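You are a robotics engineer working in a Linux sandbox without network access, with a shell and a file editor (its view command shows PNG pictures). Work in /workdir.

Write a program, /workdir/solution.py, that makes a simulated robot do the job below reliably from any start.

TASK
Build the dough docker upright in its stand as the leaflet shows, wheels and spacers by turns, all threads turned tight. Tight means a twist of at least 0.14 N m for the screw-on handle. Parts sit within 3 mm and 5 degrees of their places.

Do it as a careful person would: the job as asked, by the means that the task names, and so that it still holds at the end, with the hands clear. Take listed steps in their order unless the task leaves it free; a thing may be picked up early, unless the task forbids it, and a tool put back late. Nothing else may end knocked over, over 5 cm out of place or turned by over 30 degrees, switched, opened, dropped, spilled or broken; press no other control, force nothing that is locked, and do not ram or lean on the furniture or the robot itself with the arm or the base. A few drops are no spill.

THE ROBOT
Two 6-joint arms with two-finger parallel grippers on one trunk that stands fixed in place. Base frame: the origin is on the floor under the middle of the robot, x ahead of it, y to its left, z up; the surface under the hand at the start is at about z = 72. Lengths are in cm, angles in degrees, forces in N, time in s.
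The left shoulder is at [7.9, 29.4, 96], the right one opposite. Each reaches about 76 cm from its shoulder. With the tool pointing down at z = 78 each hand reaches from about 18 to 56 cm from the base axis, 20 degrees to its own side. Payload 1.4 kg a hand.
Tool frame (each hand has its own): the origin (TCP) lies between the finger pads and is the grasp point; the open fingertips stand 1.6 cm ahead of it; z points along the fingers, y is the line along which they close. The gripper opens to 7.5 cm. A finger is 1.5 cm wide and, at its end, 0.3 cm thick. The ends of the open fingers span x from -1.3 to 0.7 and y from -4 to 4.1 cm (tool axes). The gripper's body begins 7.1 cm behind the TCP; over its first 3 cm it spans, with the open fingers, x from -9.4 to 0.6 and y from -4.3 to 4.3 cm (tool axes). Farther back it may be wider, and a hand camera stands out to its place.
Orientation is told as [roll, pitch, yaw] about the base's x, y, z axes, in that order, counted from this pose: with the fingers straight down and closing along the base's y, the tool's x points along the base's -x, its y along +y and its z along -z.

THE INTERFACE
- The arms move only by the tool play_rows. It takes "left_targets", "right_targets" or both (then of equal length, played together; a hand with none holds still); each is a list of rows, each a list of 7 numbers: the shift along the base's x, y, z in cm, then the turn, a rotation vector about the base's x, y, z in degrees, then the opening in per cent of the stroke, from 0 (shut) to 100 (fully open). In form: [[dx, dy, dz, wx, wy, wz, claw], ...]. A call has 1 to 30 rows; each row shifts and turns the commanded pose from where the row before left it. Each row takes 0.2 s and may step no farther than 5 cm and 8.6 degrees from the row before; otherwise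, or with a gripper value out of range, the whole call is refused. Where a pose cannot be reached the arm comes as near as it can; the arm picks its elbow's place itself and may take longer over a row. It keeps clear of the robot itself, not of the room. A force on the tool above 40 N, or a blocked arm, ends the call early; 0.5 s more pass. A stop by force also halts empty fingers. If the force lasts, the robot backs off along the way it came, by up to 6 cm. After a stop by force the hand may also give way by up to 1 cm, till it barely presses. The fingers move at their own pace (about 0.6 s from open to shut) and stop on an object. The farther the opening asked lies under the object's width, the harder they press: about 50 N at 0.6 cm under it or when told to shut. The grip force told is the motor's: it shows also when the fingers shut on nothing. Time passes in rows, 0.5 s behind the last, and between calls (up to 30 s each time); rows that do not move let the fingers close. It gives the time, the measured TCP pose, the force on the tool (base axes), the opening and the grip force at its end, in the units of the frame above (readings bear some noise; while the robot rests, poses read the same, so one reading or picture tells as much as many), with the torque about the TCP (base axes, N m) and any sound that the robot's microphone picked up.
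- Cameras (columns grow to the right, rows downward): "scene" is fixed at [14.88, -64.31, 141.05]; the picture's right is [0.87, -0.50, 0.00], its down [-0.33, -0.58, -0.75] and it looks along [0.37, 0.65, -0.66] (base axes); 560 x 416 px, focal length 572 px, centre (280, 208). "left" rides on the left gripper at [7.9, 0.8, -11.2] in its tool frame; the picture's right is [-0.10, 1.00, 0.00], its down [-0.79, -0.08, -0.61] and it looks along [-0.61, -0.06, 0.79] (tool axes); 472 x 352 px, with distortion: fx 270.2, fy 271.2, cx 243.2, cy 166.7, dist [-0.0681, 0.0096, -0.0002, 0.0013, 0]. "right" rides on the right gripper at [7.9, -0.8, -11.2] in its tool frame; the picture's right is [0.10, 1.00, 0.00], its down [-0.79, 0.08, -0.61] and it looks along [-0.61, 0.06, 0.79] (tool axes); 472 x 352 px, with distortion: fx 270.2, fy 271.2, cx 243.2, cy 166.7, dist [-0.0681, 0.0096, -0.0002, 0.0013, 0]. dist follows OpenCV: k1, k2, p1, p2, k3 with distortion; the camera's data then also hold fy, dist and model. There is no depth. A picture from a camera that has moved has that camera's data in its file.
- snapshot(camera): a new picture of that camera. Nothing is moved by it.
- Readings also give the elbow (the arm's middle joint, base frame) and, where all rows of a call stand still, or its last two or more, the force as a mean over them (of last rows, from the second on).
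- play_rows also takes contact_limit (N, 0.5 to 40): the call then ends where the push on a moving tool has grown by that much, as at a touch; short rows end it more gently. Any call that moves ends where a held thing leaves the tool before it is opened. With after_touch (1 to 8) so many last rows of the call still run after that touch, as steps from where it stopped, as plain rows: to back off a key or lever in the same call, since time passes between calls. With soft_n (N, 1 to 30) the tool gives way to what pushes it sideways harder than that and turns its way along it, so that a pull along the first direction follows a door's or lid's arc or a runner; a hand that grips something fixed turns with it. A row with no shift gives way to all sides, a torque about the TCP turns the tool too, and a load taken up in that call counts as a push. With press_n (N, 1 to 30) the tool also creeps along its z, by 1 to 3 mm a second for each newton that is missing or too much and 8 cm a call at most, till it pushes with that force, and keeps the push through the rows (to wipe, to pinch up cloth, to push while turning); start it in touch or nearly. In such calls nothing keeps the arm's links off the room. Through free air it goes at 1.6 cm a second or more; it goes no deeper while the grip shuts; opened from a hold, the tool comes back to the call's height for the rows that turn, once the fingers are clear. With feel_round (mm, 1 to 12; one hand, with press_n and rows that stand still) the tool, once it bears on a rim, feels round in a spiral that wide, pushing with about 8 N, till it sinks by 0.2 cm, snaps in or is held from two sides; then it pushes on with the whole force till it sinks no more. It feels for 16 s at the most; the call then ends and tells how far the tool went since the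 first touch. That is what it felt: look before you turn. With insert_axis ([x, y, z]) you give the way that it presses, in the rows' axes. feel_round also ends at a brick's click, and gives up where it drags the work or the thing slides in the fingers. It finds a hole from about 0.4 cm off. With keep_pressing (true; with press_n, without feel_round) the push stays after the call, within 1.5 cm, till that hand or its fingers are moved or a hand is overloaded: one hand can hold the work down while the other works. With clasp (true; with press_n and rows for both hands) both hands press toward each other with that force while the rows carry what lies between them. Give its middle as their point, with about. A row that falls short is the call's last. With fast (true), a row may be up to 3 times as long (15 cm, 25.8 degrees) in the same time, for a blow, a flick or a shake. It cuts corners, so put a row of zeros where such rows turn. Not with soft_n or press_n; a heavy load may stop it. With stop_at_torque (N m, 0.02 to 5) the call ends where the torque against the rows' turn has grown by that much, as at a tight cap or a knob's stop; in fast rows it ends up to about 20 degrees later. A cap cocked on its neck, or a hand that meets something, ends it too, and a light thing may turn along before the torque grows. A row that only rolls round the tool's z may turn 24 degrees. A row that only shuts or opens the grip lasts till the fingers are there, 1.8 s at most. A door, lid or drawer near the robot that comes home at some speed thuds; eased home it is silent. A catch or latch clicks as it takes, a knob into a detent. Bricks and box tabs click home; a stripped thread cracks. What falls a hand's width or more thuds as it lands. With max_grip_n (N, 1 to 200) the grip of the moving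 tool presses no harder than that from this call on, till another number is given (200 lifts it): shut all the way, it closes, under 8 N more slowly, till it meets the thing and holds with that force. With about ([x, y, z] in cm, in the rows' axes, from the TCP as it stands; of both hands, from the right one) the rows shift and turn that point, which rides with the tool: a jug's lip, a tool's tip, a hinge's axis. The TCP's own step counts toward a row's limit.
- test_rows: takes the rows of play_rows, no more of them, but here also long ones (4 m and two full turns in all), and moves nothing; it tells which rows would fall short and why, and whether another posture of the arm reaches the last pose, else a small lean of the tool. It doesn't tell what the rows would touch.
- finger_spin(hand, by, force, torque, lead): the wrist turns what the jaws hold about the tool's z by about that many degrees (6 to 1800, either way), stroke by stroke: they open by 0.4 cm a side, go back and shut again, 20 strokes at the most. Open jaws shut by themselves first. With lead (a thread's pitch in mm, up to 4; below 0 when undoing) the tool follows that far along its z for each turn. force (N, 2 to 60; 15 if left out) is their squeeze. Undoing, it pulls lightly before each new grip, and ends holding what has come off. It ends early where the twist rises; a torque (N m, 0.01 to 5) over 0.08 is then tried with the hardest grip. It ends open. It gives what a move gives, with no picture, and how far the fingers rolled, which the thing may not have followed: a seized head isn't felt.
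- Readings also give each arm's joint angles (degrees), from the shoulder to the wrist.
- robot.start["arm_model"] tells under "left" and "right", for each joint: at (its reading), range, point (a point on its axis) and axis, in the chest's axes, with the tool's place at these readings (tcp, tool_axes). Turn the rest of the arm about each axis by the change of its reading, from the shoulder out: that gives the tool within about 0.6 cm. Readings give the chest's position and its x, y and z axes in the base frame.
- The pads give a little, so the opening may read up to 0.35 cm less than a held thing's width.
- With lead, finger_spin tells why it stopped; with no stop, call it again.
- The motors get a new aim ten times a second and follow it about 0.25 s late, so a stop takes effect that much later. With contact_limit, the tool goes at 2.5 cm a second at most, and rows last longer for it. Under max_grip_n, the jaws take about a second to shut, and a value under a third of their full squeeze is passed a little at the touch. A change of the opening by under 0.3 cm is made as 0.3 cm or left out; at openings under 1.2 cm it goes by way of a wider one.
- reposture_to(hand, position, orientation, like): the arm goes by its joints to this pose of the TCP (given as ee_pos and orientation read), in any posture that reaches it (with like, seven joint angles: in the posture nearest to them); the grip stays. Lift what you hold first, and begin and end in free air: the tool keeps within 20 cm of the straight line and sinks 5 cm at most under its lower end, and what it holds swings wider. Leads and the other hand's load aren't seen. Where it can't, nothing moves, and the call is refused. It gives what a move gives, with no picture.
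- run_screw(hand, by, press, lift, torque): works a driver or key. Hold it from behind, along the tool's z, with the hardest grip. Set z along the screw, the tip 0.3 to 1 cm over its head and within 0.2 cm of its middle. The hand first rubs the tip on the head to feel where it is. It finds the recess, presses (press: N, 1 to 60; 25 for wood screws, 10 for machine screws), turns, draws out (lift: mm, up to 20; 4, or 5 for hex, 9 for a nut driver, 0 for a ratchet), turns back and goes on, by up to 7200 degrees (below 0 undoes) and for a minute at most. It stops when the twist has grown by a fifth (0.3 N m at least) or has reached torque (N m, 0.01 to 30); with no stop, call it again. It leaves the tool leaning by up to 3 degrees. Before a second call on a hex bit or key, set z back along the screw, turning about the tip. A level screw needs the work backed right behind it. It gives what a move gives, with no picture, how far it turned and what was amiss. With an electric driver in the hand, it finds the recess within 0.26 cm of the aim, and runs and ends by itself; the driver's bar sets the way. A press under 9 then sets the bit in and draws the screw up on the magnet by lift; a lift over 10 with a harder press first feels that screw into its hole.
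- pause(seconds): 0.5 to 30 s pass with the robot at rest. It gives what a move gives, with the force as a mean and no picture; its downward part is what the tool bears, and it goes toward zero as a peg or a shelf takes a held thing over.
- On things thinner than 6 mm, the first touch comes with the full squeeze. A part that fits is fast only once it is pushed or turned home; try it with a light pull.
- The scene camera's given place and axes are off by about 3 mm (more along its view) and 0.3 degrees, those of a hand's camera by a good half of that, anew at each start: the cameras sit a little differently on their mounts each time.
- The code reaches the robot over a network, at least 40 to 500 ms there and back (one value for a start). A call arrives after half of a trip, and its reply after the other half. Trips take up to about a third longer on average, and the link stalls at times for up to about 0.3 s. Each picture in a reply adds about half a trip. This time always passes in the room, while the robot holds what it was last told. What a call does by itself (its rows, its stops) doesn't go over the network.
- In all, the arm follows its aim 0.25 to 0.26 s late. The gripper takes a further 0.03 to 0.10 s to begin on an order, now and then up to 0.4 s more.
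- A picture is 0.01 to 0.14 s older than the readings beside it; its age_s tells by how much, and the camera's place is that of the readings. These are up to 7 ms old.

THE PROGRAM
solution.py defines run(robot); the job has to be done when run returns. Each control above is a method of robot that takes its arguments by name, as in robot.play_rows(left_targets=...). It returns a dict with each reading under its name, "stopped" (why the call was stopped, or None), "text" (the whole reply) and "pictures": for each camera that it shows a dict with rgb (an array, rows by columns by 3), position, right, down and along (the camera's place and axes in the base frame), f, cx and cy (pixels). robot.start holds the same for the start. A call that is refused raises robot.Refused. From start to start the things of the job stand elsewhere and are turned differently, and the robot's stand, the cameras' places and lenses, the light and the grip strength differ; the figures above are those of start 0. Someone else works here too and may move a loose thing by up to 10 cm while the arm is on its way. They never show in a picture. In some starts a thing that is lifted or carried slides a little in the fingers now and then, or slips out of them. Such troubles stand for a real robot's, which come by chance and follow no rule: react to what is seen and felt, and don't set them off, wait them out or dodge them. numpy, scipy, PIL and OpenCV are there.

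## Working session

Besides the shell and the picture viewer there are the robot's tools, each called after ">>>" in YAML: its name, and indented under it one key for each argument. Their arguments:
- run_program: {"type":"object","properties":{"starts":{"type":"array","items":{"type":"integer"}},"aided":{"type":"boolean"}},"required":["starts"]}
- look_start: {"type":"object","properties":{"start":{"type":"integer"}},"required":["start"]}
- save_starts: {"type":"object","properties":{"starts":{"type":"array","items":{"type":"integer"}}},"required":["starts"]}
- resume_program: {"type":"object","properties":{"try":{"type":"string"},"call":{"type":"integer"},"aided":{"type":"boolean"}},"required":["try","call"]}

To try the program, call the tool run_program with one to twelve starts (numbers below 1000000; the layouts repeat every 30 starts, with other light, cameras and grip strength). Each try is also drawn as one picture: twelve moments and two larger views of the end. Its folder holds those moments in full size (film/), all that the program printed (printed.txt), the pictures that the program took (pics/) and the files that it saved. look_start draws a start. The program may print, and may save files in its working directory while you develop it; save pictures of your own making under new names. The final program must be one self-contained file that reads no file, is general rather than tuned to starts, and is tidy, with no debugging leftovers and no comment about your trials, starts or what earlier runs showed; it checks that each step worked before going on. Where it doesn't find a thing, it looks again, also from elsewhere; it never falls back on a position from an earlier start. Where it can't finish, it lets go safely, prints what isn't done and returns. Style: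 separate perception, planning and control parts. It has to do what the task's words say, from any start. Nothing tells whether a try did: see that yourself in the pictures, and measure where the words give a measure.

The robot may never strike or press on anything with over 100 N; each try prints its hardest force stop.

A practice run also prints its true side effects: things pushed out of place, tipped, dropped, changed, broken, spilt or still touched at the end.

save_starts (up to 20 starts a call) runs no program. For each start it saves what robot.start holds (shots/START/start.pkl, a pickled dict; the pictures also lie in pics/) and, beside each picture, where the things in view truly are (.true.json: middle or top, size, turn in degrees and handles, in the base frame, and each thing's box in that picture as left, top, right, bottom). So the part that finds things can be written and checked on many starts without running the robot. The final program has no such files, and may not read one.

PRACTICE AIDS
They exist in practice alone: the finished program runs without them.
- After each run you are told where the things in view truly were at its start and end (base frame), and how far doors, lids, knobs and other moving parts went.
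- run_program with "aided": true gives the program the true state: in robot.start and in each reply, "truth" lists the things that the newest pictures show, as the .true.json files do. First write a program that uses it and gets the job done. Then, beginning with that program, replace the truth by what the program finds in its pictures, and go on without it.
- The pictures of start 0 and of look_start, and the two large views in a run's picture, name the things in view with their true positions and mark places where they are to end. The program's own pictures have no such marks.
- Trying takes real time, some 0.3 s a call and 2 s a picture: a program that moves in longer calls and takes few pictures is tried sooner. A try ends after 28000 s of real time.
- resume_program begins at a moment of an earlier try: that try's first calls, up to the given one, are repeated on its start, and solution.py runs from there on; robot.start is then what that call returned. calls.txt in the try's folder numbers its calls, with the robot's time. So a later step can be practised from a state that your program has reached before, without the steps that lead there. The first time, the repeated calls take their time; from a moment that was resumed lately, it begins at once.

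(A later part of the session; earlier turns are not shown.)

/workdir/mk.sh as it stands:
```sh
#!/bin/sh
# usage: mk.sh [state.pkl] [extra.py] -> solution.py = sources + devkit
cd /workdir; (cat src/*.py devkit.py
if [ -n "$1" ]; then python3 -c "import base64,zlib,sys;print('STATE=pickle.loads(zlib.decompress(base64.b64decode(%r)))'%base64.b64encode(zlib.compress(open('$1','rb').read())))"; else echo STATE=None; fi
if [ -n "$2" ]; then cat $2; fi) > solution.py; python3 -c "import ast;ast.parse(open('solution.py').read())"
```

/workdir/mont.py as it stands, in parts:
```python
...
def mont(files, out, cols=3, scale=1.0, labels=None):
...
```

>>> run_program:
  starts: [200,201,203,206,221,224,225,213,237,218,214,216]
  aided: false

```text
start 200: the program ran to its end; ended at 1041 s after 615 calls; force stops 0; side effects: none; picture: runs/031_start200/film.png
truly, at the start (base frame, cm): docker stand middle [47.9, -5.4, 74.6], turned 105.0 degrees; docker spindle middle [44.2, -39.6, 83.9], turned -91.0 degrees; spiked wheel middle [37.1, 9.1, 73.5], turned 115.0 degrees; red spacer middle [50.0, -40.2, 73.5], turned -82.0 degrees; spiked wheel middle [38.5, 28.2, 73.9], turned -143.0 degrees; red spacer middle [37.2, -21.5, 73.5], turned 86.0 degrees; spiked wheel middle [62.4, 29.9, 73.6], turned 60.0 degrees; red spacer middle [32.0, -32.6, 73.5], turned -36.0 degrees; spiked wheel middle [49.0, 21.1, 73.9], turned 153.0 degrees; red spacer middle [58.0, -37.7, 73.5], turned 84.0 degrees; spiked wheel middle [49.1, 10.0, 73.7], turned 50.0 degrees; screw-on handle middle [52.3, -33.0, 74.2], turned 59.0 degrees; docker parts board middle [42.3, -32.6, 73.7], turned -91.0 degrees; spiked wheel board middle [45.5, 24.0, 72.5], turned -90.0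 degrees; docker leaflet middle [73.8, -33.1, 85.3], turned -96.0 degrees
truly, at the end (base frame, cm): docker stand middle [47.9, -5.4, 74.6], turned 105.0 degrees; docker spindle middle [47.9, -5.4, 84.1], turned -77.0 degrees; spiked wheel middle [47.8, -5.4, 84.3], turned 130.0 degrees; red spacer middle [47.9, -5.4, 88.4], turned -42.0 degrees; spiked wheel middle [47.8, -5.4, 89.8], turned 169.0 degrees; red spacer middle [47.8, -5.4, 85.7], turned 99.0 degrees; spiked wheel middle [47.9, -5.4, 92.6], turned 7.0 degrees; red spacer middle [47.9, -5.4, 91.2], turned -62.0 degrees; spiked wheel middle [47.9, -5.4, 81.5], turned 119.0 degrees; red spacer middle [47.8, -5.4, 82.9], turned 115.0 degrees; spiked wheel middle [47.8, -5.4, 87.0], turned 70.0 degrees; screw-on handle middle [47.9, -5.4, 97.5], turned -108.0 degrees; docker parts board middle [42.2, -32.6, 73.7], turned -91.0 degrees; spiked wheel board middle [45.5, 24.0, 72.5], turned -90.0 degrees; red towel middle [49.9, 50.2, 74.2], its own corners [[45.6, 39.7, 74.6], [58.8, 43.7, 72.3], [50.9, 46.4, 78.0], [40.0, 60.9, 72.3]], 19% lying open
the wheel is not where it was.

start 201: the program ran to its end; ended at 906 s after 559 calls; force stops 0; side effects: none; picture: runs/031_start201/film.png
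truly, at the start (base frame, cm): docker stand middle [35.1, 12.3, 74.6], turned 174.0 degrees; docker spindle middle [36.0, -25.7, 83.9], turned -93.0 degrees; spiked wheel middle [32.6, 24.5, 73.9], turned 126.0 degrees; red spacer middle [49.1, -28.0, 73.5], turned 76.0 degrees; spiked wheel middle [29.4, 37.8, 73.9], turned -77.0 degrees; red spacer middle [28.2, -6.1, 73.5], turned -119.0 degrees; spiked wheel middle [52.8, 40.7, 73.5], turned -42.0 degrees; red spacer middle [22.4, -14.5, 73.5], turned -79.0 degrees; spiked wheel middle [38.9, 37.7, 73.9], turned -49.0 degrees; red spacer middle [43.9, -23.4, 73.5], turned 62.0 degrees; spiked wheel middle [42.3, 29.3, 73.9], turned -178.0 degrees; screw-on handle middle [39.7, -6.9, 74.2], turned 11.0 degrees; docker parts board middle [34.3, -18.6, 73.7], turned -93.0 degrees; spiked wheel board middle [35.4, 35.8, 72.5], turned -91.0 degrees; docker leaflet middle [71.9, -1.6, 85.3], turned -87.0 degrees
truly, at the end (base frame, cm): docker stand middle [35.1, 12.2, 74.6], turned 173.0 degrees; docker spindle middle [35.1, 12.2, 84.1], turned -8.0 degrees; spiked wheel middle [35.0, 12.2, 89.8], turned 159.0 degrees; red spacer middle [35.0, 12.3, 85.7], turned 128.0 degrees; spiked wheel middle [35.0, 12.2, 92.6], turned -56.0 degrees; red spacer middle [35.0, 12.2, 88.4], turned -127.0 degrees; spiked wheel middle [35.0, 12.2, 84.3], turned -73.0 degrees; red spacer middle [35.0, 12.2, 91.2], turned -54.0 degrees; spiked wheel middle [35.0, 12.2, 81.5], turned -101.0 degrees; red spacer middle [35.0, 12.3, 82.9], turned 110.0 degrees; spiked wheel middle [35.0, 12.3, 87.0], turned 143.0 degrees; screw-on handle middle [35.1, 12.2, 97.5], turned -80.0 degrees; spiked wheel board middle [35.4, 35.8, 72.5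], turned -91.0 degrees; docker parts board middle [34.3, -18.6, 73.7], turned -93.0 degrees

start 203: the program ran to its end; ended at 948 s after 572 calls; force stops 0; side effects: none; picture: runs/031_start203/film.png
truly, at the start (base frame, cm): docker stand middle [37.2, 4.2, 74.6], turned 148.0 degrees; docker spindle middle [35.6, -31.2, 83.9], turned -95.0 degrees; spiked wheel middle [26.9, 25.1, 73.9], turned 8.0 degrees; red spacer middle [40.7, -34.5, 73.5], turned -159.0 degrees; spiked wheel middle [28.9, 34.7, 73.9], turned -24.0 degrees; red spacer middle [32.0, -15.3, 73.5], turned -38.0 degrees; spiked wheel middle [51.3, 38.5, 73.9], turned -29.0 degrees; red spacer middle [24.8, -23.3, 73.5], turned -71.0 degrees; spiked wheel middle [48.3, 28.6, 73.9], turned 46.0 degrees; red spacer middle [39.2, -26.6, 73.5], turned 36.0 degrees; spiked wheel middle [37.6, 24.9, 73.9], turned -102.0 degrees; screw-on handle middle [23.4, -11.2, 74.2], turned 44.0 degrees; docker parts board middle [34.3, -24.0, 73.7], turned -95.0 degrees; spiked wheel board middle [37.0, 33.6, 72.5], turned -93.0 degrees; docker leaflet middle [69.8, -11.9, 85.3], turned -94.0 degrees
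truly, at the end (base frame, cm): docker stand middle [37.2, 4.2, 74.6], turned 148.0 degrees; docker spindle middle [37.2, 4.2, 84.1], turned -35.0 degrees; spiked wheel middle [37.2, 4.2, 92.6], turned -110.0 degrees; red spacer middle [37.2, 4.1, 82.9], turned -107.0 degrees; spiked wheel middle [37.2, 4.1, 89.8], turned -162.0 degrees; red spacer middle [37.2, 4.2, 88.4], turned -61.0 degrees; spiked wheel middle [37.2, 4.2, 87.0], turned -82.0 degrees; red spacer middle [37.2, 4.2, 91.2], turned -127.0 degrees; spiked wheel middle [37.2, 4.1, 81.5], turned 1.0 degrees; red spacer middle [37.2, 4.2, 85.7], turned 48.0 degrees; spiked wheel middle [37.2, 4.2, 84.3], turned -134.0 degrees; screw-on handle middle [37.2, 4.2, 97.5], turned -86.0 degrees; spiked wheel board middle [37.0, 33.6, 72.5], turned -93.0 degrees; docker parts board middle [34.3, -24.0, 73.7], turned -95.0 degrees

start 206: the program ran to its end; ended at 911 s after 588 calls; force stops 0; side effects: none; picture: runs/031_start206/film.png
truly, at the start (base frame, cm): docker stand middle [39.6, -0.7, 74.6], turned 52.0 degrees; docker spindle middle [41.1, -34.7, 83.9], turned -91.0 degrees; spiked wheel middle [34.7, 15.6, 73.9], turned -65.0 degrees; red spacer middle [49.0, -37.7, 73.5], turned 179.0 degrees; spiked wheel middle [30.8, 31.0, 73.9], turned -13.0 degrees; red spacer middle [31.8, -18.2, 73.5], turned 126.0 degrees; spiked wheel middle [57.9, 33.8, 73.5], turned -74.0 degrees; red spacer middle [31.4, -23.4, 73.5], turned 163.0 degrees; spiked wheel middle [44.0, 31.0, 73.9], turned -48.0 degrees; red spacer middle [46.9, -32.0, 73.5], turned 177.0 degrees; spiked wheel middle [44.0, 21.0, 73.9], turned -34.0 degrees; screw-on handle middle [34.8, -38.4,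 74.2], turned -116.0 degrees; docker parts board middle [39.2, -27.7, 73.7], turned -91.0 degrees; spiked wheel board middle [40.5, 29.0, 72.5], turned -90.0 degrees; docker leaflet middle [70.0, -13.6, 85.3], turned -91.0 degrees
truly, at the end (base frame, cm): docker stand middle [39.6, -0.7, 74.6], turned 52.0 degrees; docker spindle middle [39.6, -0.7, 84.1], turned -40.0 degrees; spiked wheel middle [39.6, -0.7, 81.5], turned -83.0 degrees; red spacer middle [39.6, -0.7, 85.7], turned -135.0 degrees; spiked wheel middle [39.6, -0.7, 89.8], turned 16.0 degrees; red spacer middle [39.6, -0.7, 88.4], turned 103.0 degrees; spiked wheel middle [39.6, -0.7, 92.6], turned -126.0 degrees; red spacer middle [39.6, -0.7, 91.2], turned 123.0 degrees; spiked wheel middle [39.6, -0.7, 87.0], turned -95.0 degrees; red spacer middle [39.6, -0.7, 82.9], turned -140.0 degrees; spiked wheel middle [39.6, -0.7, 84.3], turned -69.0 degrees; screw-on handle middle [39.6, -0.7, 97.5], turned -102.0 degrees; spiked wheel board middle [40.5, 29.0, 72.5], turned -90.0 degrees; docker parts board middle [39.2, -27.6, 73.7], turned -91.0 degrees; red towel middle [44.9, 55.2, 74.2], its own corners [[40.6, 44.7, 74.6], [53.8, 48.7, 72.3], [45.9, 51.4, 78.0], [35.0, 66.0, 72.3]], 19% lying open

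start 221: the program ran to its end; ended at 988 s after 571 calls; force stops 0; side effects: none; picture: runs/031_start221/film.png
truly, at the start (base frame, cm): docker stand middle [30.1, 9.6, 74.6], turned -119.0 degrees; docker spindle middle [34.7, -25.5, 83.9], turned -92.0 degrees; spiked wheel middle [29.5, 25.9, 73.9], turned 56.0 degrees; red spacer middle [45.1, -29.3, 73.5], turned -92.0 degrees; spiked wheel middle [28.5, 40.9, 73.9], turned 37.0 degrees; red spacer middle [25.6, -6.9, 73.5], turned -26.0 degrees; spiked wheel middle [50.0, 45.5, 73.9], turned -59.0 degrees; red spacer middle [26.8, -18.6, 73.5], turned 138.0 degrees; spiked wheel middle [40.5, 42.2, 73.9], turned 7.0 degrees; red spacer middle [45.3, -22.8, 73.5], turned -92.0 degrees; spiked wheel middle [40.6, 31.9, 73.9], turned 174.0 degrees; screw-on handle middle [41.1, -26.0, 74.2], turned 62.0 degrees; spiked wheel board middle [38.9, 36.4, 72.5], turned -87.0 degrees; docker parts board middle [32.9, -18.4, 73.7], turned -92.0 degrees; docker leaflet middle [63.8, -5.6, 85.3], turned -96.0 degrees
truly, at the end (base frame, cm): docker stand middle [30.0, 9.6, 74.6], turned -119.0 degrees; docker spindle middle [30.0, 9.6, 84.1], turned -31.0 degrees; spiked wheel middle [30.0, 9.6, 92.6], turned 98.0 degrees; red spacer middle [30.0, 9.6, 82.9], turned -41.0 degrees; spiked wheel middle [30.0, 9.6, 89.8], turned -95.0 degrees; red spacer middle [30.0, 9.6, 85.7], turned -51.0 degrees; spiked wheel middle [30.0, 9.6, 84.3], turned -122.0 degrees; red spacer middle [30.0, 9.6, 91.2], turned 94.0 degrees; spiked wheel middle [30.0, 9.6, 87.0], turned -51.0 degrees; red spacer middle [30.0, 9.6, 88.4], turned -44.0 degrees; spiked wheel middle [30.0, 9.6, 81.5], turned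 130.0 degrees; screw-on handle middle [30.0, 9.6, 97.5], turned -72.0 degrees; spiked wheel board middle [38.9, 36.4, 72.5], turned -87.0 degrees; docker parts board middle [32.9, -18.4, 73.7], turned -92.0 degrees; red towel middle [39.9, 65.2, 74.2], its own corners [[35.6, 54.7, 74.6], [48.8, 58.7, 72.3], [40.9, 61.4, 78.0], [30.0, 76.0, 72.3]], 19% lying open

start 224: the program ran to its end; ended at 944 s after 591 calls; force stops 0; side effects: none; picture: runs/031_start224/film.png
truly, at the start (base frame, cm): docker stand middle [35.7, -5.8, 74.6], turned -177.0 degrees; docker spindle middle [36.9, -35.5, 83.9], turned -90.0 degrees; spiked wheel middle [26.9, 14.4, 73.5], turned 104.0 degrees; red spacer middle [45.1, -39.0, 73.5], turned 176.0 degrees; spiked wheel middle [25.5, 29.9, 73.9], turned 51.0 degrees; red spacer middle [22.2, -16.6, 73.5], turned 108.0 degrees; spiked wheel middle [52.5, 39.5, 73.6], turned -94.0 degrees; red spacer middle [26.5, -28.5, 73.5], turned 4.0 degrees; spiked wheel middle [35.6, 31.1, 73.9], turned -167.0 degrees; red spacer middle [48.3, -31.0, 73.5], turned 14.0 degrees; spiked wheel middle [45.0, 21.1, 73.9], turned 169.0 degrees; screw-on handle middle [30.9, -29.7, 74.2], turned 129.0 degrees; docker parts board middle [34.9, -28.5, 73.7], turned -90.0 degrees; docker leaflet middle [67.0, -19.9, 85.3], turned -96.0 degrees; spiked wheel board middle [35.5, 29.0, 72.5], turned -90.0 degrees
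truly, at the end (base frame, cm): docker stand middle [35.7, -5.8, 74.6], turned -177.0 degrees; docker spindle middle [35.7, -5.8, 84.1], turned -89.0 degrees; spiked wheel middle [35.8, -5.8, 87.0], turned 121.0 degrees; red spacer middle [35.8, -5.8, 85.7], turned -140.0 degrees; spiked wheel middle [35.7, -5.8, 92.6], turned 85.0 degrees; red spacer middle [35.8, -5.8, 88.4], turned 83.0 degrees; spiked wheel middle [35.8, -5.8, 84.3], turned -147.0 degrees; red spacer middle [35.8, -5.8, 91.2], turned 125.0 degrees; spiked wheel middle [35.8, -5.8, 89.8], turned 140.0 degrees; red spacer middle [35.7, -5.8, 82.9], turned 48.0 degrees; spiked wheel middle [35.7, -5.9, 81.5], turned 127.0 degrees; screw-on handle middle [35.7, -5.8, 97.5], turned -92.0 degrees; spiked wheel board middle [35.5, 29.0, 72.5], turned -90.0 degrees; docker parts board middle [34.9, -28.8, 73.7], turned -90.0 degrees; red towel middle [39.9, 55.2, 74.2], its own corners [[35.6, 44.7, 74.6], [48.8, 48.7, 72.3], [40.9, 51.4, 78.0], [30.0, 66.0, 72.3]], 19% lying open; docker leaflet middle [67.0, -19.9, 85.3], turned -96.0 degrees

start 225: the program ran to its end; ended at 900 s after 586 calls; force stops 0; side effects: none; picture: runs/031_start225/film.png
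truly, at the start (base frame, cm): docker stand middle [34.1, -5.2, 74.6], turned -81.0 degrees; docker spindle middle [35.6, -39.4, 83.9], turned -87.0 degrees; spiked wheel middle [30.0, 9.1, 73.5], turned -126.0 degrees; red spacer middle [46.3, -42.2, 73.5], turned -87.0 degrees; spiked wheel middle [25.6, 27.7, 73.9], turned 108.0 degrees; red spacer middle [31.8, -20.3, 73.5], turned 46.0 degrees; spiked wheel middle [45.8, 32.9, 73.9], turned -60.0 degrees; red spacer middle [20.8, -29.1, 73.5], turned 175.0 degrees; spiked wheel middle [38.0, 26.1, 73.9], turned -46.0 degrees; red spacer middle [47.7, -35.9, 73.5], turned 131.0 degrees; spiked wheel middle [44.2, 9.7, 73.6], turned 131.0 degrees; screw-on handle middle [44.7, -22.3, 74.2], turned 28.0 degrees; docker parts board middle [33.2, -32.5, 73.7], turned -87.0 degrees; spiked wheel board middle [34.6, 24.0, 72.5], turned -88.0 degrees; docker leaflet middle [70.2, -25.8, 85.3], turned -84.0 degrees
truly, at the end (base frame, cm): docker stand middle [34.1, -5.2, 74.6], turned -81.0 degrees; docker spindle middle [34.1, -5.2, 84.1], turned 7.0 degrees; spiked wheel middle [34.1, -5.2, 87.0], turned -108.0 degrees; red spacer middle [34.1, -5.2, 82.9], turned -29.0 degrees; spiked wheel middle [34.1, -5.2, 92.6], turned -28.0 degrees; red spacer middle [34.1, -5.2, 88.4], turned 12.0 degrees; spiked wheel middle [34.1, -5.2, 81.5], turned -113.0 degrees; red spacer middle [34.1, -5.2, 91.2], turned -122.0 degrees; spiked wheel middle [34.1, -5.2, 84.3], turned -90.0 degrees; red spacer middle [34.1, -5.2, 85.7], turned 176.0 degrees; spiked wheel middle [34.1, -5.2, 89.8], turned 133.0 degrees; screw-on handle middle [34.1, -5.2, 97.5], turned -94.0 degrees; docker parts board middle [33.2, -32.5, 73.7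], turned -87.0 degrees; spiked wheel board middle [34.6, 24.0, 72.5], turned -88.0 degrees; red towel middle [39.9, 50.2, 74.2], its own corners [[35.6, 39.7, 74.6], [48.8, 43.7, 72.3], [40.9, 46.4, 78.0], [30.0, 61.0, 72.3]], 19% lying open; docker leaflet middle [70.2, -25.8, 85.3], turned -84.0 degrees

start 213: the program ran to its end; ended at 913 s after 573 calls; force stops 0; side effects: none; picture: runs/031_start213/film.png
truly, at the start (base frame, cm): docker stand middle [37.9, -0.2, 74.6], turned 177.0 degrees; docker spindle middle [34.7, -33.6, 83.9], turned -89.0 degrees; spiked wheel middle [28.9, 14.2, 73.5], turned 105.0 degrees; red spacer middle [40.7, -36.7, 73.5], turned 33.0 degrees; spiked wheel middle [27.3, 29.8, 73.9], turned -152.0 degrees; red spacer middle [28.7, -20.8, 73.5], turned -165.0 degrees; spiked wheel middle [48.4, 33.4, 73.9], turned -92.0 degrees; red spacer middle [21.1, -27.4, 73.5], turned 56.0 degrees; spiked wheel middle [40.5, 31.3, 73.9], turned -147.0 degrees; red spacer middle [43.7, -29.1, 73.5], turned 74.0 degrees; spiked wheel middle [37.7, 18.4, 73.9], turned 37.0 degrees; screw-on handle middle [45.0, -16.7, 74.2], turned -65.0 degrees; docker parts board middle [32.6, -26.7, 73.7], turned -89.0 degrees; red towel middle [39.9, 55.2, 74.2], its own corners [[35.6, 44.7, 74.6], [48.8, 48.7, 72.3], [40.9, 51.4, 78.0], [30.0, 66.0, 72.3]], 19% lying open; spiked wheel board middle [35.5, 29.0, 72.5], turned -90.0 degrees; docker leaflet middle [64.6, -20.7, 85.3], turned -92.0 degrees
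truly, at the end (base frame, cm): docker stand middle [37.9, -0.2, 74.6], turned 177.0 degrees; docker spindle middle [37.9, -0.2, 84.1], turned -6.0 degrees; spiked wheel middle [37.9, -0.2, 89.8], turned 121.0 degrees; red spacer middle [37.9, -0.2, 85.7], turned 91.0 degrees; spiked wheel middle [37.9, -0.2, 92.6], turned 77.0 degrees; red spacer middle [37.9, -0.2, 88.4], turned 132.0 degrees; spiked wheel middle [37.9, -0.1, 81.5], turned -140.0 degrees; red spacer middle [37.9, -0.2, 91.2], turned 65.0 degrees; spiked wheel middle [37.9, -0.2, 87.0], turned 159.0 degrees; red spacer middle [37.9, -0.1, 82.9], turned 110.0 degrees; spiked wheel middle [37.9, -0.2, 84.3], turned 10.0 degrees; screw-on handle middle [37.9, -0.2, 97.5], turned -98.0 degrees; docker parts board middle [32.6, -26.7, 73.7], turned -89.0 degrees; spiked wheel board middle [35.5, 29.0, 72.5], turned -90.0 degrees; red towel middle [39.9, 55.2, 74.2], its own corners [[35.6, 44.7, 74.6], [48.8, 48.7, 72.3], [40.9, 51.4, 78.0], [30.0, 66.0, 72.3]], 19% lying open; docker leaflet middle [64.6, -20.7, 85.3], turned -92.0 degrees

start 237: the program ran to its end; ended at 1119 s after 600 calls; force stops 0; side effects: none; picture: runs/031_start237/film.png
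truly, at the start (base frame, cm): docker stand middle [36.0, -7.6, 74.6], turned -67.0 degrees; docker spindle middle [37.4, -43.2, 83.9], turned -87.0 degrees; spiked wheel middle [28.5, 14.6, 73.9], turned -90.0 degrees; red spacer middle [43.0, -43.3, 73.5], turned -112.0 degrees; spiked wheel middle [31.1, 23.6, 73.9], turned -12.0 degrees; red spacer middle [28.9, -22.5, 73.1], turned 15.0 degrees; spiked wheel middle [51.5, 30.9, 73.9], turned -122.0 degrees; red spacer middle [35.5, -35.9, 73.5], turned -170.0 degrees; spiked wheel middle [41.5, 24.1, 73.9], turned -38.0 degrees; red spacer middle [48.7, -38.8, 73.5], turned 20.0 degrees; spiked wheel middle [49.7, 11.0, 73.9], turned -5.0 degrees; screw-on handle middle [35.2, -31.6, 74.2], turned -42.0 degrees; docker parts board middle [35.0, -36.3, 73.7], turned -87.0 degrees; spiked wheel board middle [38.4, 21.5, 72.5], turned -80.0 degrees; docker leaflet middle [67.3, -30.1, 85.3], turned -103.0 degrees
truly, at the end (base frame, cm): docker stand middle [36.0, -7.6, 74.6], turned -67.0 degrees; docker spindle middle [36.0, -7.6, 84.1], turned -70.0 degrees; spiked wheel middle [36.0, -7.6, 89.8], turned -118.0 degrees; red spacer middle [36.0, -7.6, 85.7], turned -67.0 degrees; spiked wheel middle [36.0, -7.6, 92.6], turned -118.0 degrees; red spacer middle [36.0, -7.6, 91.2], turned -27.0 degrees; spiked wheel middle [36.0, -7.6, 84.3], turned 171.0 degrees; red spacer middle [36.0, -7.6, 88.4], turned 170.0 degrees; spiked wheel middle [36.0, -7.6, 87.0], turned -72.0 degrees; red spacer middle [36.0, -7.6, 82.9], turned 60.0 degrees; spiked wheel middle [36.0, -7.6, 81.5], turned -34.0 degrees; screw-on handle middle [36.0, -7.6, 97.5], turned -101.0 degrees; docker parts board middle [35.0, -36.3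, 73.7], turned -87.0 degrees; spiked wheel board middle [38.4, 21.5, 72.5], turned -80.0 degrees; red towel middle [39.9, 50.2, 74.2], its own corners [[35.6, 39.7, 74.6], [48.8, 43.7, 72.3], [40.9, 46.4, 78.0], [30.0, 61.0, 72.3]], 19% lying open; docker leaflet middle [67.3, -30.1, 85.3], turned -103.0 degrees
the fingers did not get hold of the spacer.
a part slipped out of the right hand.

start 218: the program ran to its end; ended at 960 s after 567 calls; force stops 0; side effects: none; picture: runs/031_start218/film.png
truly, at the start (base frame, cm): docker stand middle [37.0, 1.9, 74.6], turned -95.0 degrees; docker spindle middle [35.3, -35.0, 83.9], turned -92.0 degrees; spiked wheel middle [29.0, 14.5, 73.6], turned 91.0 degrees; red spacer middle [44.0, -38.2, 73.5], turned 9.0 degrees; spiked wheel middle [26.1, 35.7, 73.9], turned -21.0 degrees; red spacer middle [21.1, -18.6, 73.5], turned 14.0 degrees; spiked wheel middle [49.3, 37.7, 73.9], turned 154.0 degrees; red spacer middle [34.6, -29.7, 73.5], turned -173.0 degrees; spiked wheel middle [39.3, 31.2, 73.9], turned -47.0 degrees; red spacer middle [47.2, -34.1, 73.5], turned -125.0 degrees; spiked wheel middle [45.8, 21.2, 73.9], turned 54.0 degrees; screw-on handle middle [32.5, -19.8, 74.2], turned -66.0 degrees; docker parts board middle [33.5, -27.9, 73.7], turned -92.0 degrees; spiked wheel board middle [35.8, 29.2, 72.5], turned -89.0 degrees; docker leaflet middle [67.2, -13.0, 85.3], turned -86.0 degrees
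truly, at the end (base frame, cm): docker stand middle [37.0, 1.9, 74.6], turned -95.0 degrees; docker spindle middle [37.0, 1.9, 84.1], turned -6.0 degrees; spiked wheel middle [37.0, 1.9, 89.8], turned 111.0 degrees; red spacer middle [37.0, 1.9, 85.7], turned 69.0 degrees; spiked wheel middle [37.0, 1.9, 92.6], turned -1.0 degrees; red spacer middle [37.0, 1.9, 91.2], turned 56.0 degrees; spiked wheel middle [37.0, 1.9, 81.5], turned 111.0 degrees; red spacer middle [37.0, 1.9, 88.4], turned -76.0 degrees; spiked wheel middle [37.0, 1.9, 87.0], turned -93.0 degrees; red spacer middle [37.0, 1.9, 82.9], turned -66.0 degrees; spiked wheel middle [37.0, 1.9, 84.3], turned 15.0 degrees; screw-on handle middle [37.0, 1.9, 97.5], turned -86.0 degrees; spiked wheel board middle [35.8, 29.2, 72.5], turned -89.0 degrees; docker parts board middle [33.5, -27.9, 73.7], turned -92.0 degrees; red towel middle [39.9, 55.2, 74.2], its own corners [[35.6, 44.7, 74.6], [48.8, 48.7, 72.3], [40.9, 51.4, 78.0], [30.0, 66.0, 72.3]], 19% lying open

start 214: the program ran to its end; ended at 924 s after 591 calls; force stops 0; side effects: none; picture: runs/031_start214/film.png
truly, at the start (base frame, cm): docker stand middle [40.6, -12.1, 74.6], turned -125.0 degrees; docker spindle middle [42.5, -46.0, 83.9], turned -90.0 degrees; spiked wheel middle [40.9, 4.9, 73.9], turned 168.0 degrees; red spacer middle [51.4, -49.9, 73.5], turned 14.0 degrees; spiked wheel middle [37.1, 19.9, 73.9], turned -73.0 degrees; red spacer middle [31.2, -31.8, 73.5], turned -147.0 degrees; spiked wheel middle [56.7, 28.9, 73.9], turned 175.0 degrees; red spacer middle [28.7, -40.7, 73.5], turned 159.0 degrees; spiked wheel middle [45.3, 24.9, 73.9], turned -75.0 degrees; red spacer middle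 [52.6, -45.5, 73.5], turned 149.0 degrees; spiked wheel middle [46.9, 15.2, 73.9], turned -171.0 degrees; screw-on handle middle [39.5, -29.2, 74.2], turned 35.0 degrees; docker parts board middle [40.5, -39.0, 73.7], turned -90.0 degrees; spiked wheel board middle [43.2, 18.3, 72.5], turned -87.0 degrees
truly, at the end (base frame, cm): docker stand middle [40.6, -12.1, 74.6], turned -125.0 degrees; docker spindle middle [40.6, -12.1, 84.1], turned -38.0 degrees; spiked wheel middle [40.6, -12.1, 81.5], turned 145.0 degrees; red spacer middle [40.5, -12.1, 85.7], turned 47.0 degrees; spiked wheel middle [40.5, -12.1, 87.0], turned -111.0 degrees; red spacer middle [40.5, -12.1, 91.2], turned 179.0 degrees; spiked wheel middle [40.6, -12.1, 92.6], turned 117.0 degrees; red spacer middle [40.6, -12.1, 88.4], turned -98.0 degrees; spiked wheel middle [40.6, -12.1, 89.8], turned -120.0 degrees; red spacer middle [40.6, -12.1, 82.9], turned -169.0 degrees; spiked wheel middle [40.6, -12.1, 84.3], turned 153.0 degrees; screw-on handle middle [40.6, -12.1, 97.5], turned 172.0 degrees; docker parts board middle [40.5, -39.0, 73.7], turned -90.0 degrees; red towel middle [44.9, 45.2, 74.2], its own corners [[40.6, 34.7, 74.6], [53.7, 38.7, 72.3], [45.9, 41.4, 78.0], [35.0, 56.0, 72.3]], 19% lying open; spiked wheel board middle [43.2, 18.3, 72.5], turned -86.0 degrees

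start 216: the program ran to its end; ended at 961 s after 601 calls; force stops 0; side effects: none; picture: runs/031_start216/film.png
truly, at the start (base frame, cm): docker stand middle [32.4, -11.3, 74.6], turned -62.0 degrees; docker spindle middle [36.4, -48.0, 83.9], turned -84.0 degrees; spiked wheel middle [25.4, 8.7, 73.9], turned 50.0 degrees; red spacer middle [47.9, -47.9, 73.5], turned -63.0 degrees; spiked wheel middle [28.5, 17.6, 73.9], turned 94.0 degrees; red spacer middle [21.1, -32.6, 73.5], turned -19.0 degrees; spiked wheel middle [46.1, 26.1, 73.9], turned -58.0 degrees; red spacer middle [25.2, -38.6, 73.5], turned -93.0 degrees; spiked wheel middle [37.6, 21.4, 73.9], turned -159.0 degrees; red spacer middle [45.8, -40.0, 73.5], turned -36.0 degrees; spiked wheel middle [44.1, 8.0, 73.9], turned 48.0 degrees; screw-on handle middle [36.5, -29.6, 74.2], turned -90.0 degrees; spiked wheel board middle [35.2, 16.9, 72.5], turned -86.0 degrees; docker parts board middle [33.7, -41.2, 73.7], turned -84.0 degrees; docker leaflet middle [65.2, -29.2, 85.3], turned -98.0 degrees
truly, at the end (base frame, cm): docker stand middle [32.4, -11.3, 74.6], turned -62.0 degrees; docker spindle middle [32.4, -11.3, 84.1], turned 25.0 degrees; spiked wheel middle [32.4, -11.3, 89.8], turned 83.0 degrees; red spacer middle [32.4, -11.3, 85.7], turned -5.0 degrees; spiked wheel middle [32.4, -11.3, 92.6], turned 140.0 degrees; red spacer middle [32.4, -11.3, 91.2], turned -2.0 degrees; spiked wheel middle [32.4, -11.3, 81.5], turned -116.0 degrees; red spacer middle [32.4, -11.3, 88.4], turned 51.0 degrees; spiked wheel middle [32.4, -11.3, 87.0], turned 157.0 degrees; red spacer middle [32.5, -11.3, 82.9], turned 16.0 degrees; spiked wheel middle [32.5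, -11.3, 84.3], turned 14.0 degrees; screw-on handle middle [32.4, -11.3, 97.5], turned -104.0 degrees; docker parts board middle [33.7, -41.1, 73.7], turned -84.0 degrees; red towel middle [39.9, 45.2, 74.2], its own corners [[35.6, 34.7, 74.6], [48.7, 38.7, 72.3], [40.9, 41.4, 78.0], [30.0, 56.0, 72.3]], 19% lying open; spiked wheel board middle [35.2, 16.9, 72.5], turned -86.0 degrees; docker leaflet middle [65.2, -29.2, 85.3], turned -98.0 degrees
a part slipped out of the right hand.
```

View /workdir/runs/031_start237/film.png

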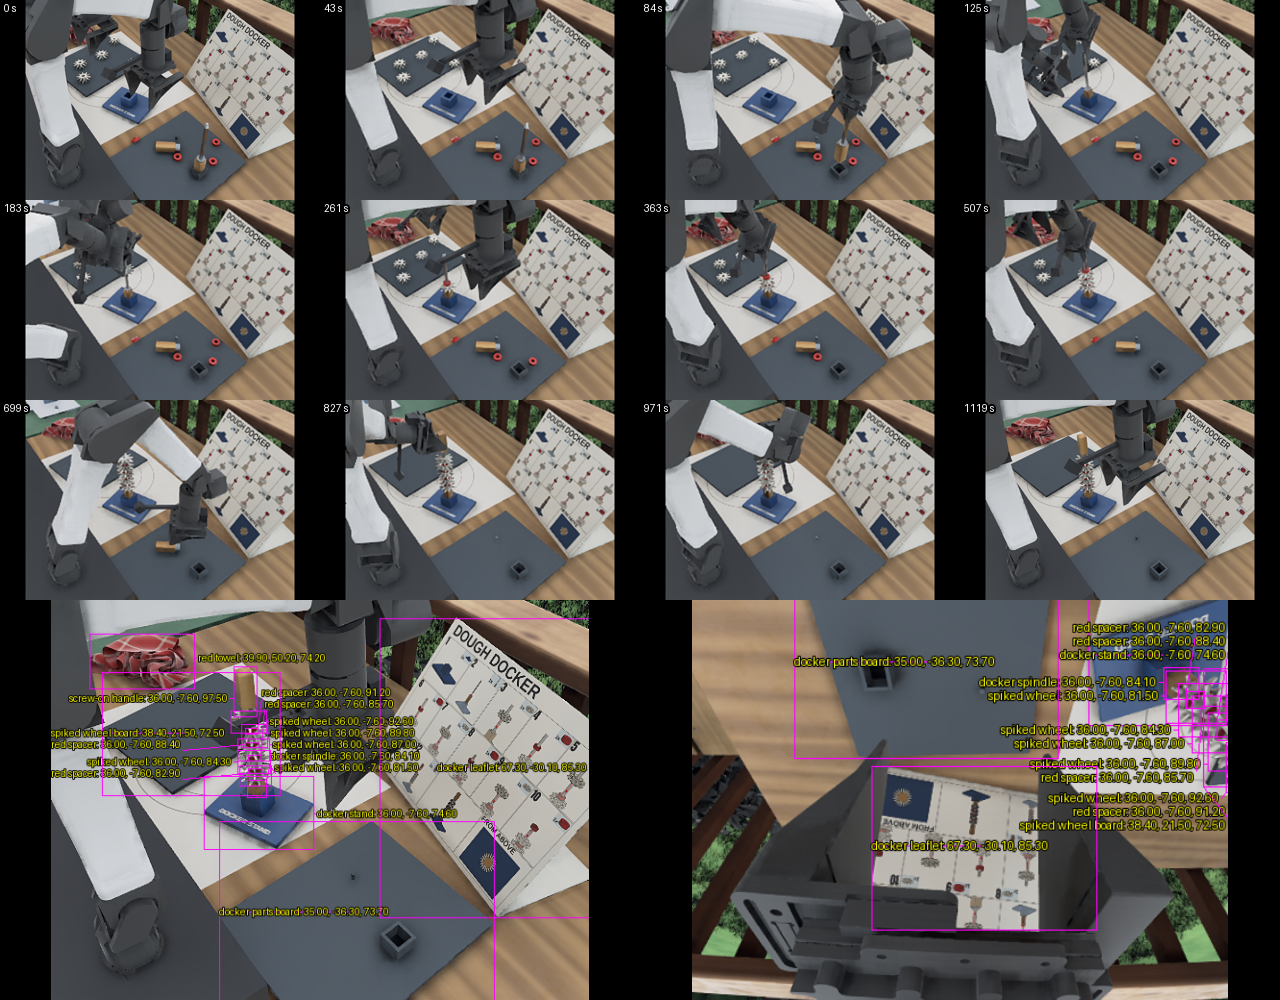

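```bash
cd /workdir; ls runs/031_start237; head -c 600 runs/031_start237/calls.txt; echo; tail -5 runs/031_start237/calls.txt | cut -c1-300; cat runs/031_start237/printed.txt; grep -n -i "stop\|slip\|left the\|thud\|crack" runs/031_start237/calls.txt | cut -c1-200 | head -20; ls runs/031_start237/pics | wc -l; du -sh runs; df -h . | tail -1
```

```text
calls.txt
film
film.png
pics
printed.txt
solution.py
1 0.9 s reposture_to
2 2.5 s play_rows
3 3.6 s reposture_to
4 5.5 s play_rows
5 9.3 s play_rows
6 11.1 s play_rows
7 14.4 s play_rows
8 14.8 s snapshot
9 24.1 s play_rows
10 24.5 s snapshot
11 30.9 s play_rows
12 31.3 s snapshot
13 34.8 s play_rows
14 38.1 s play_rows
15 38.5 s snapshot
16 42.8 s play_rows
17 43.2 s snapshot
18 45.7 s play_rows
19 46.1 s snapshot
20 48.1 s play_rows
21 52.1 s play_rows
22 52.5 s snapshot
23 55.8 s play_rows
24 56.2 s snapshot
25 59.1 s play_rows
26 62.2 s play_rows
27 62.7 s snapshot
28 66.8 s play_rows
29 67.2 s snapshot
30 69.9 s play_rows
31 73.5 s play_row
596 1105.6 s snapshot
597 1107.7 s play_rows
598 1109.6 s play_rows
599 1114.5 s play_rows
600 1119.1 s play_rows
the fingers did not get hold of the spacer.
a part slipped out of the right hand.
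382
4.9G	runs
/dev/vda        252G  6.3G   75G   8% /
```

```bash
cd /workdir && cat mont.py; ls runs/031_start237/pics | head -5; for s in 237 216; do awk '$2>'$([ $s = 237 ] && echo 600 || echo 500)' && /snapshot/{printf "%s:%s ",$1,$2}' runs/031_start$s/calls.txt; echo; echo; done
```

```text
import sys, cv2, numpy as np
def mont(files, out, cols=3, scale=1.0, labels=None):
    ims=[cv2.imread(f) if isinstance(f,str) else f for f in files]
    ims=[cv2.resize(i,None,fx=scale,fy=scale,interpolation=cv2.INTER_CUBIC) for i in ims]
    h=max(i.shape[0] for i in ims); w=max(i.shape[1] for i in ims)
    rows=(len(ims)+cols-1)//cols
    M=np.zeros((rows*h,cols*w,3),np.uint8)
    for k,i in enumerate(ims):
        r,c=divmod(k,cols); M[r*h:r*h+i.shape[0],c*w:c*w+i.shape[1]]=i
        if labels: cv2.putText(M,str(labels[k]),(c*w+4,r*h+16),cv2.FONT_HERSHEY_SIMPLEX,0.5,(0,255,255),1)
    cv2.imwrite(out,M)
if __name__=='__main__':
    mont(sys.argv[4:],sys.argv[1],int(sys.argv[2]),float(sys.argv[3]),[f.split('/')[-1] for f in sys.argv[4:]])
000_left.json
000_left.png
000_right.json
000_right.png
000_scene.json
366:600.6 368:605.3 374:611.9 375:612.5 376:613.4 377:614.0 379:617.0 380:617.6 382:620.0 384:622.5 387:626.5 392:643.6 395:647.5 399:651.8 402:656.1 404:662.1 406:667.4 409:670.8 410:671.4 414:676.0 415:676.6 417:679.6 418:680.2 420:683.1 423:687.3 427:699.0 430:702.9 433:705.9 441:720.1 443:723.9 446:727.8 449:730.8 452:734.5 454:742.2 459:749.3 462:760.0 465:764.1 468:767.1 471:771.1 473:778.9 475:785.7 481:792.4 482:793.0 485:796.7 486:797.3 488:800.2 489:800.8 594:1104.2 595:1105.0 596:1105.6 

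357:502.1 360:505.8 363:507.7 366:510.5 368:514.2 370:520.6 374:523.6 375:523.8 379:526.7 380:527.0 382:529.2 383:529.4 385:531.0 387:532.8 390:535.9 394:548.1 397:550.6 403:555.0 406:558.9 408:565.3 410:569.1 415:573.2 416:573.4 420:576.9 421:577.1 423:579.2 424:579.4 426:581.0 427:581.2 433:586.4 434:586.5 436:588.1 437:588.3 439:590.5 440:590.6 442:592.5 445:595.6 449:607.1 452:609.9 456:612.9 464:626.1 466:630.6 469:633.0 472:634.9 475:637.6 477:643.7 479:648.1 481:651.7 484:654.0 485:654.1 486:654.8 487:655.0 489:657.4 490:657.6 595:948.5 596:948.9 597:949.1 
```

```bash
cd /workdir && ls runs/031_start237/pics | grep png | tail -28 | tr '\n' ' '; python3 - <<'E'
import glob
from mont import mont
fs=[]
for s,n in((237,(20,8)),(216,(22,10))):
    f=sorted(glob.glob(f'runs/031_start{s}/pics/*.png'))
    fs+=f[-n[0]:-n[1]]
mont(fs,'v/a.png',6,0.5,[f.split('start')[1].replace('/pics/',' ') for f in fs])
E
```

```text
465_left.png 467_right.png 470_left.png 475_right.png 478_right.png 481_right.png 489_right.png 491_right.png 494_right.png 497_right.png 500_right.png 503_right.png 508_right.png 511_right.png 514_right.png 517_right.png 520_right.png 522_right.png 525_left.png 531_left.png 532_right.png 535_left.png 536_right.png 538_left.png 539_right.png 650_left.png 651_left.png 652_right.png 
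```

View /workdir/v/a.png

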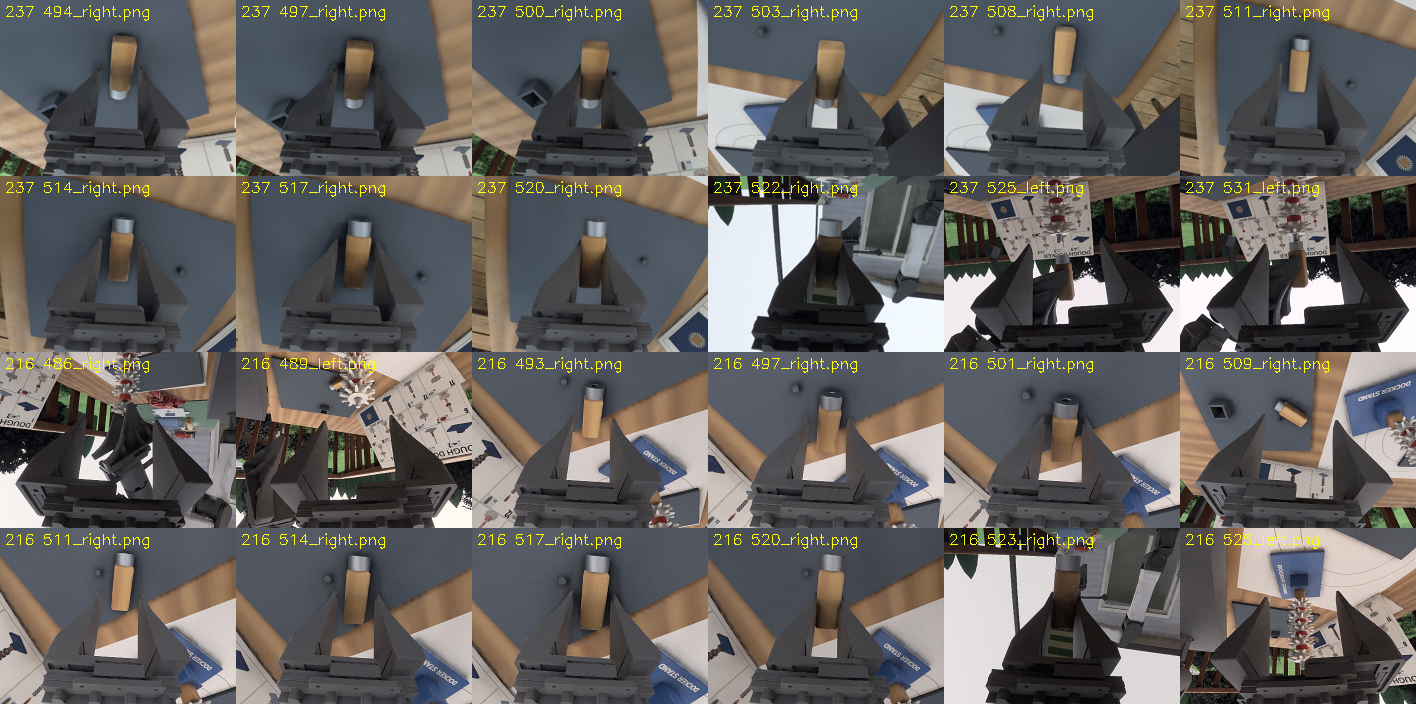

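```bash
cd /workdir && cp solution.py final_v8.py && python3 - <<'E'
import glob
from mont import mont
fs=[f'runs/031_start237/pics/{n}_right.png' for n in (475,478,481,489,491)]
mont(fs,'v/a.png',5,0.5,[f.split('/')[-1] for f in fs])
E
./mk.sh; cat sm.py
```

```text
"""sm.py run... : one line per step"""
import sys,re,glob
for d in [d for a in sys.argv[1:] for d in sorted(glob.glob(f'runs/{a}'))]:
    L=open(d+'/log.txt').read().split('\n'); print('==',d)
    idx=[i for i,l in enumerate(L) if ' STEP ' in l]+[len(L)-2]
    for a,b in zip(idx,idx[1:]):
        S=L[a:b]; c=lambda w:sum(w in l for l in S); n=lambda l:int(l.split()[0]); t=lambda l:float(l.split()[1])
        ev=[]; prev=''
        for l in S:
            if ' OFF ' in l:
                v=re.search(r'\[(.*?)\]',l).group(1).split(); v=' '.join('%.2f'%float(x) for x in v)
                if 'OFF engage' in l and 'OFF align' in prev[0]: ev.append('(%s > %s)'%(prev[1],v))
                prev=(l,v)
        pk=[l.split('PICK')[1].split() for l in S if 'PICK' in l]
        print('%4d %-9s calls %3d t %3.0f trims %3d push %d'%(n(S[0]),' '.join(S[0].split()[3:]),n(L[b])-n(S[0]),t(L[b])-t(S[0]),c('go trim'),c('OFF push')),','.join(p[2 if p[1].isdigit() else 1][0]+p[p.index('tilt')+1] for p in pk),' '.join(ev)[:170])
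        for l in S:
            if ' SAY ' in l or 'NOVISIT' in l: print('       ',l[:150])
```

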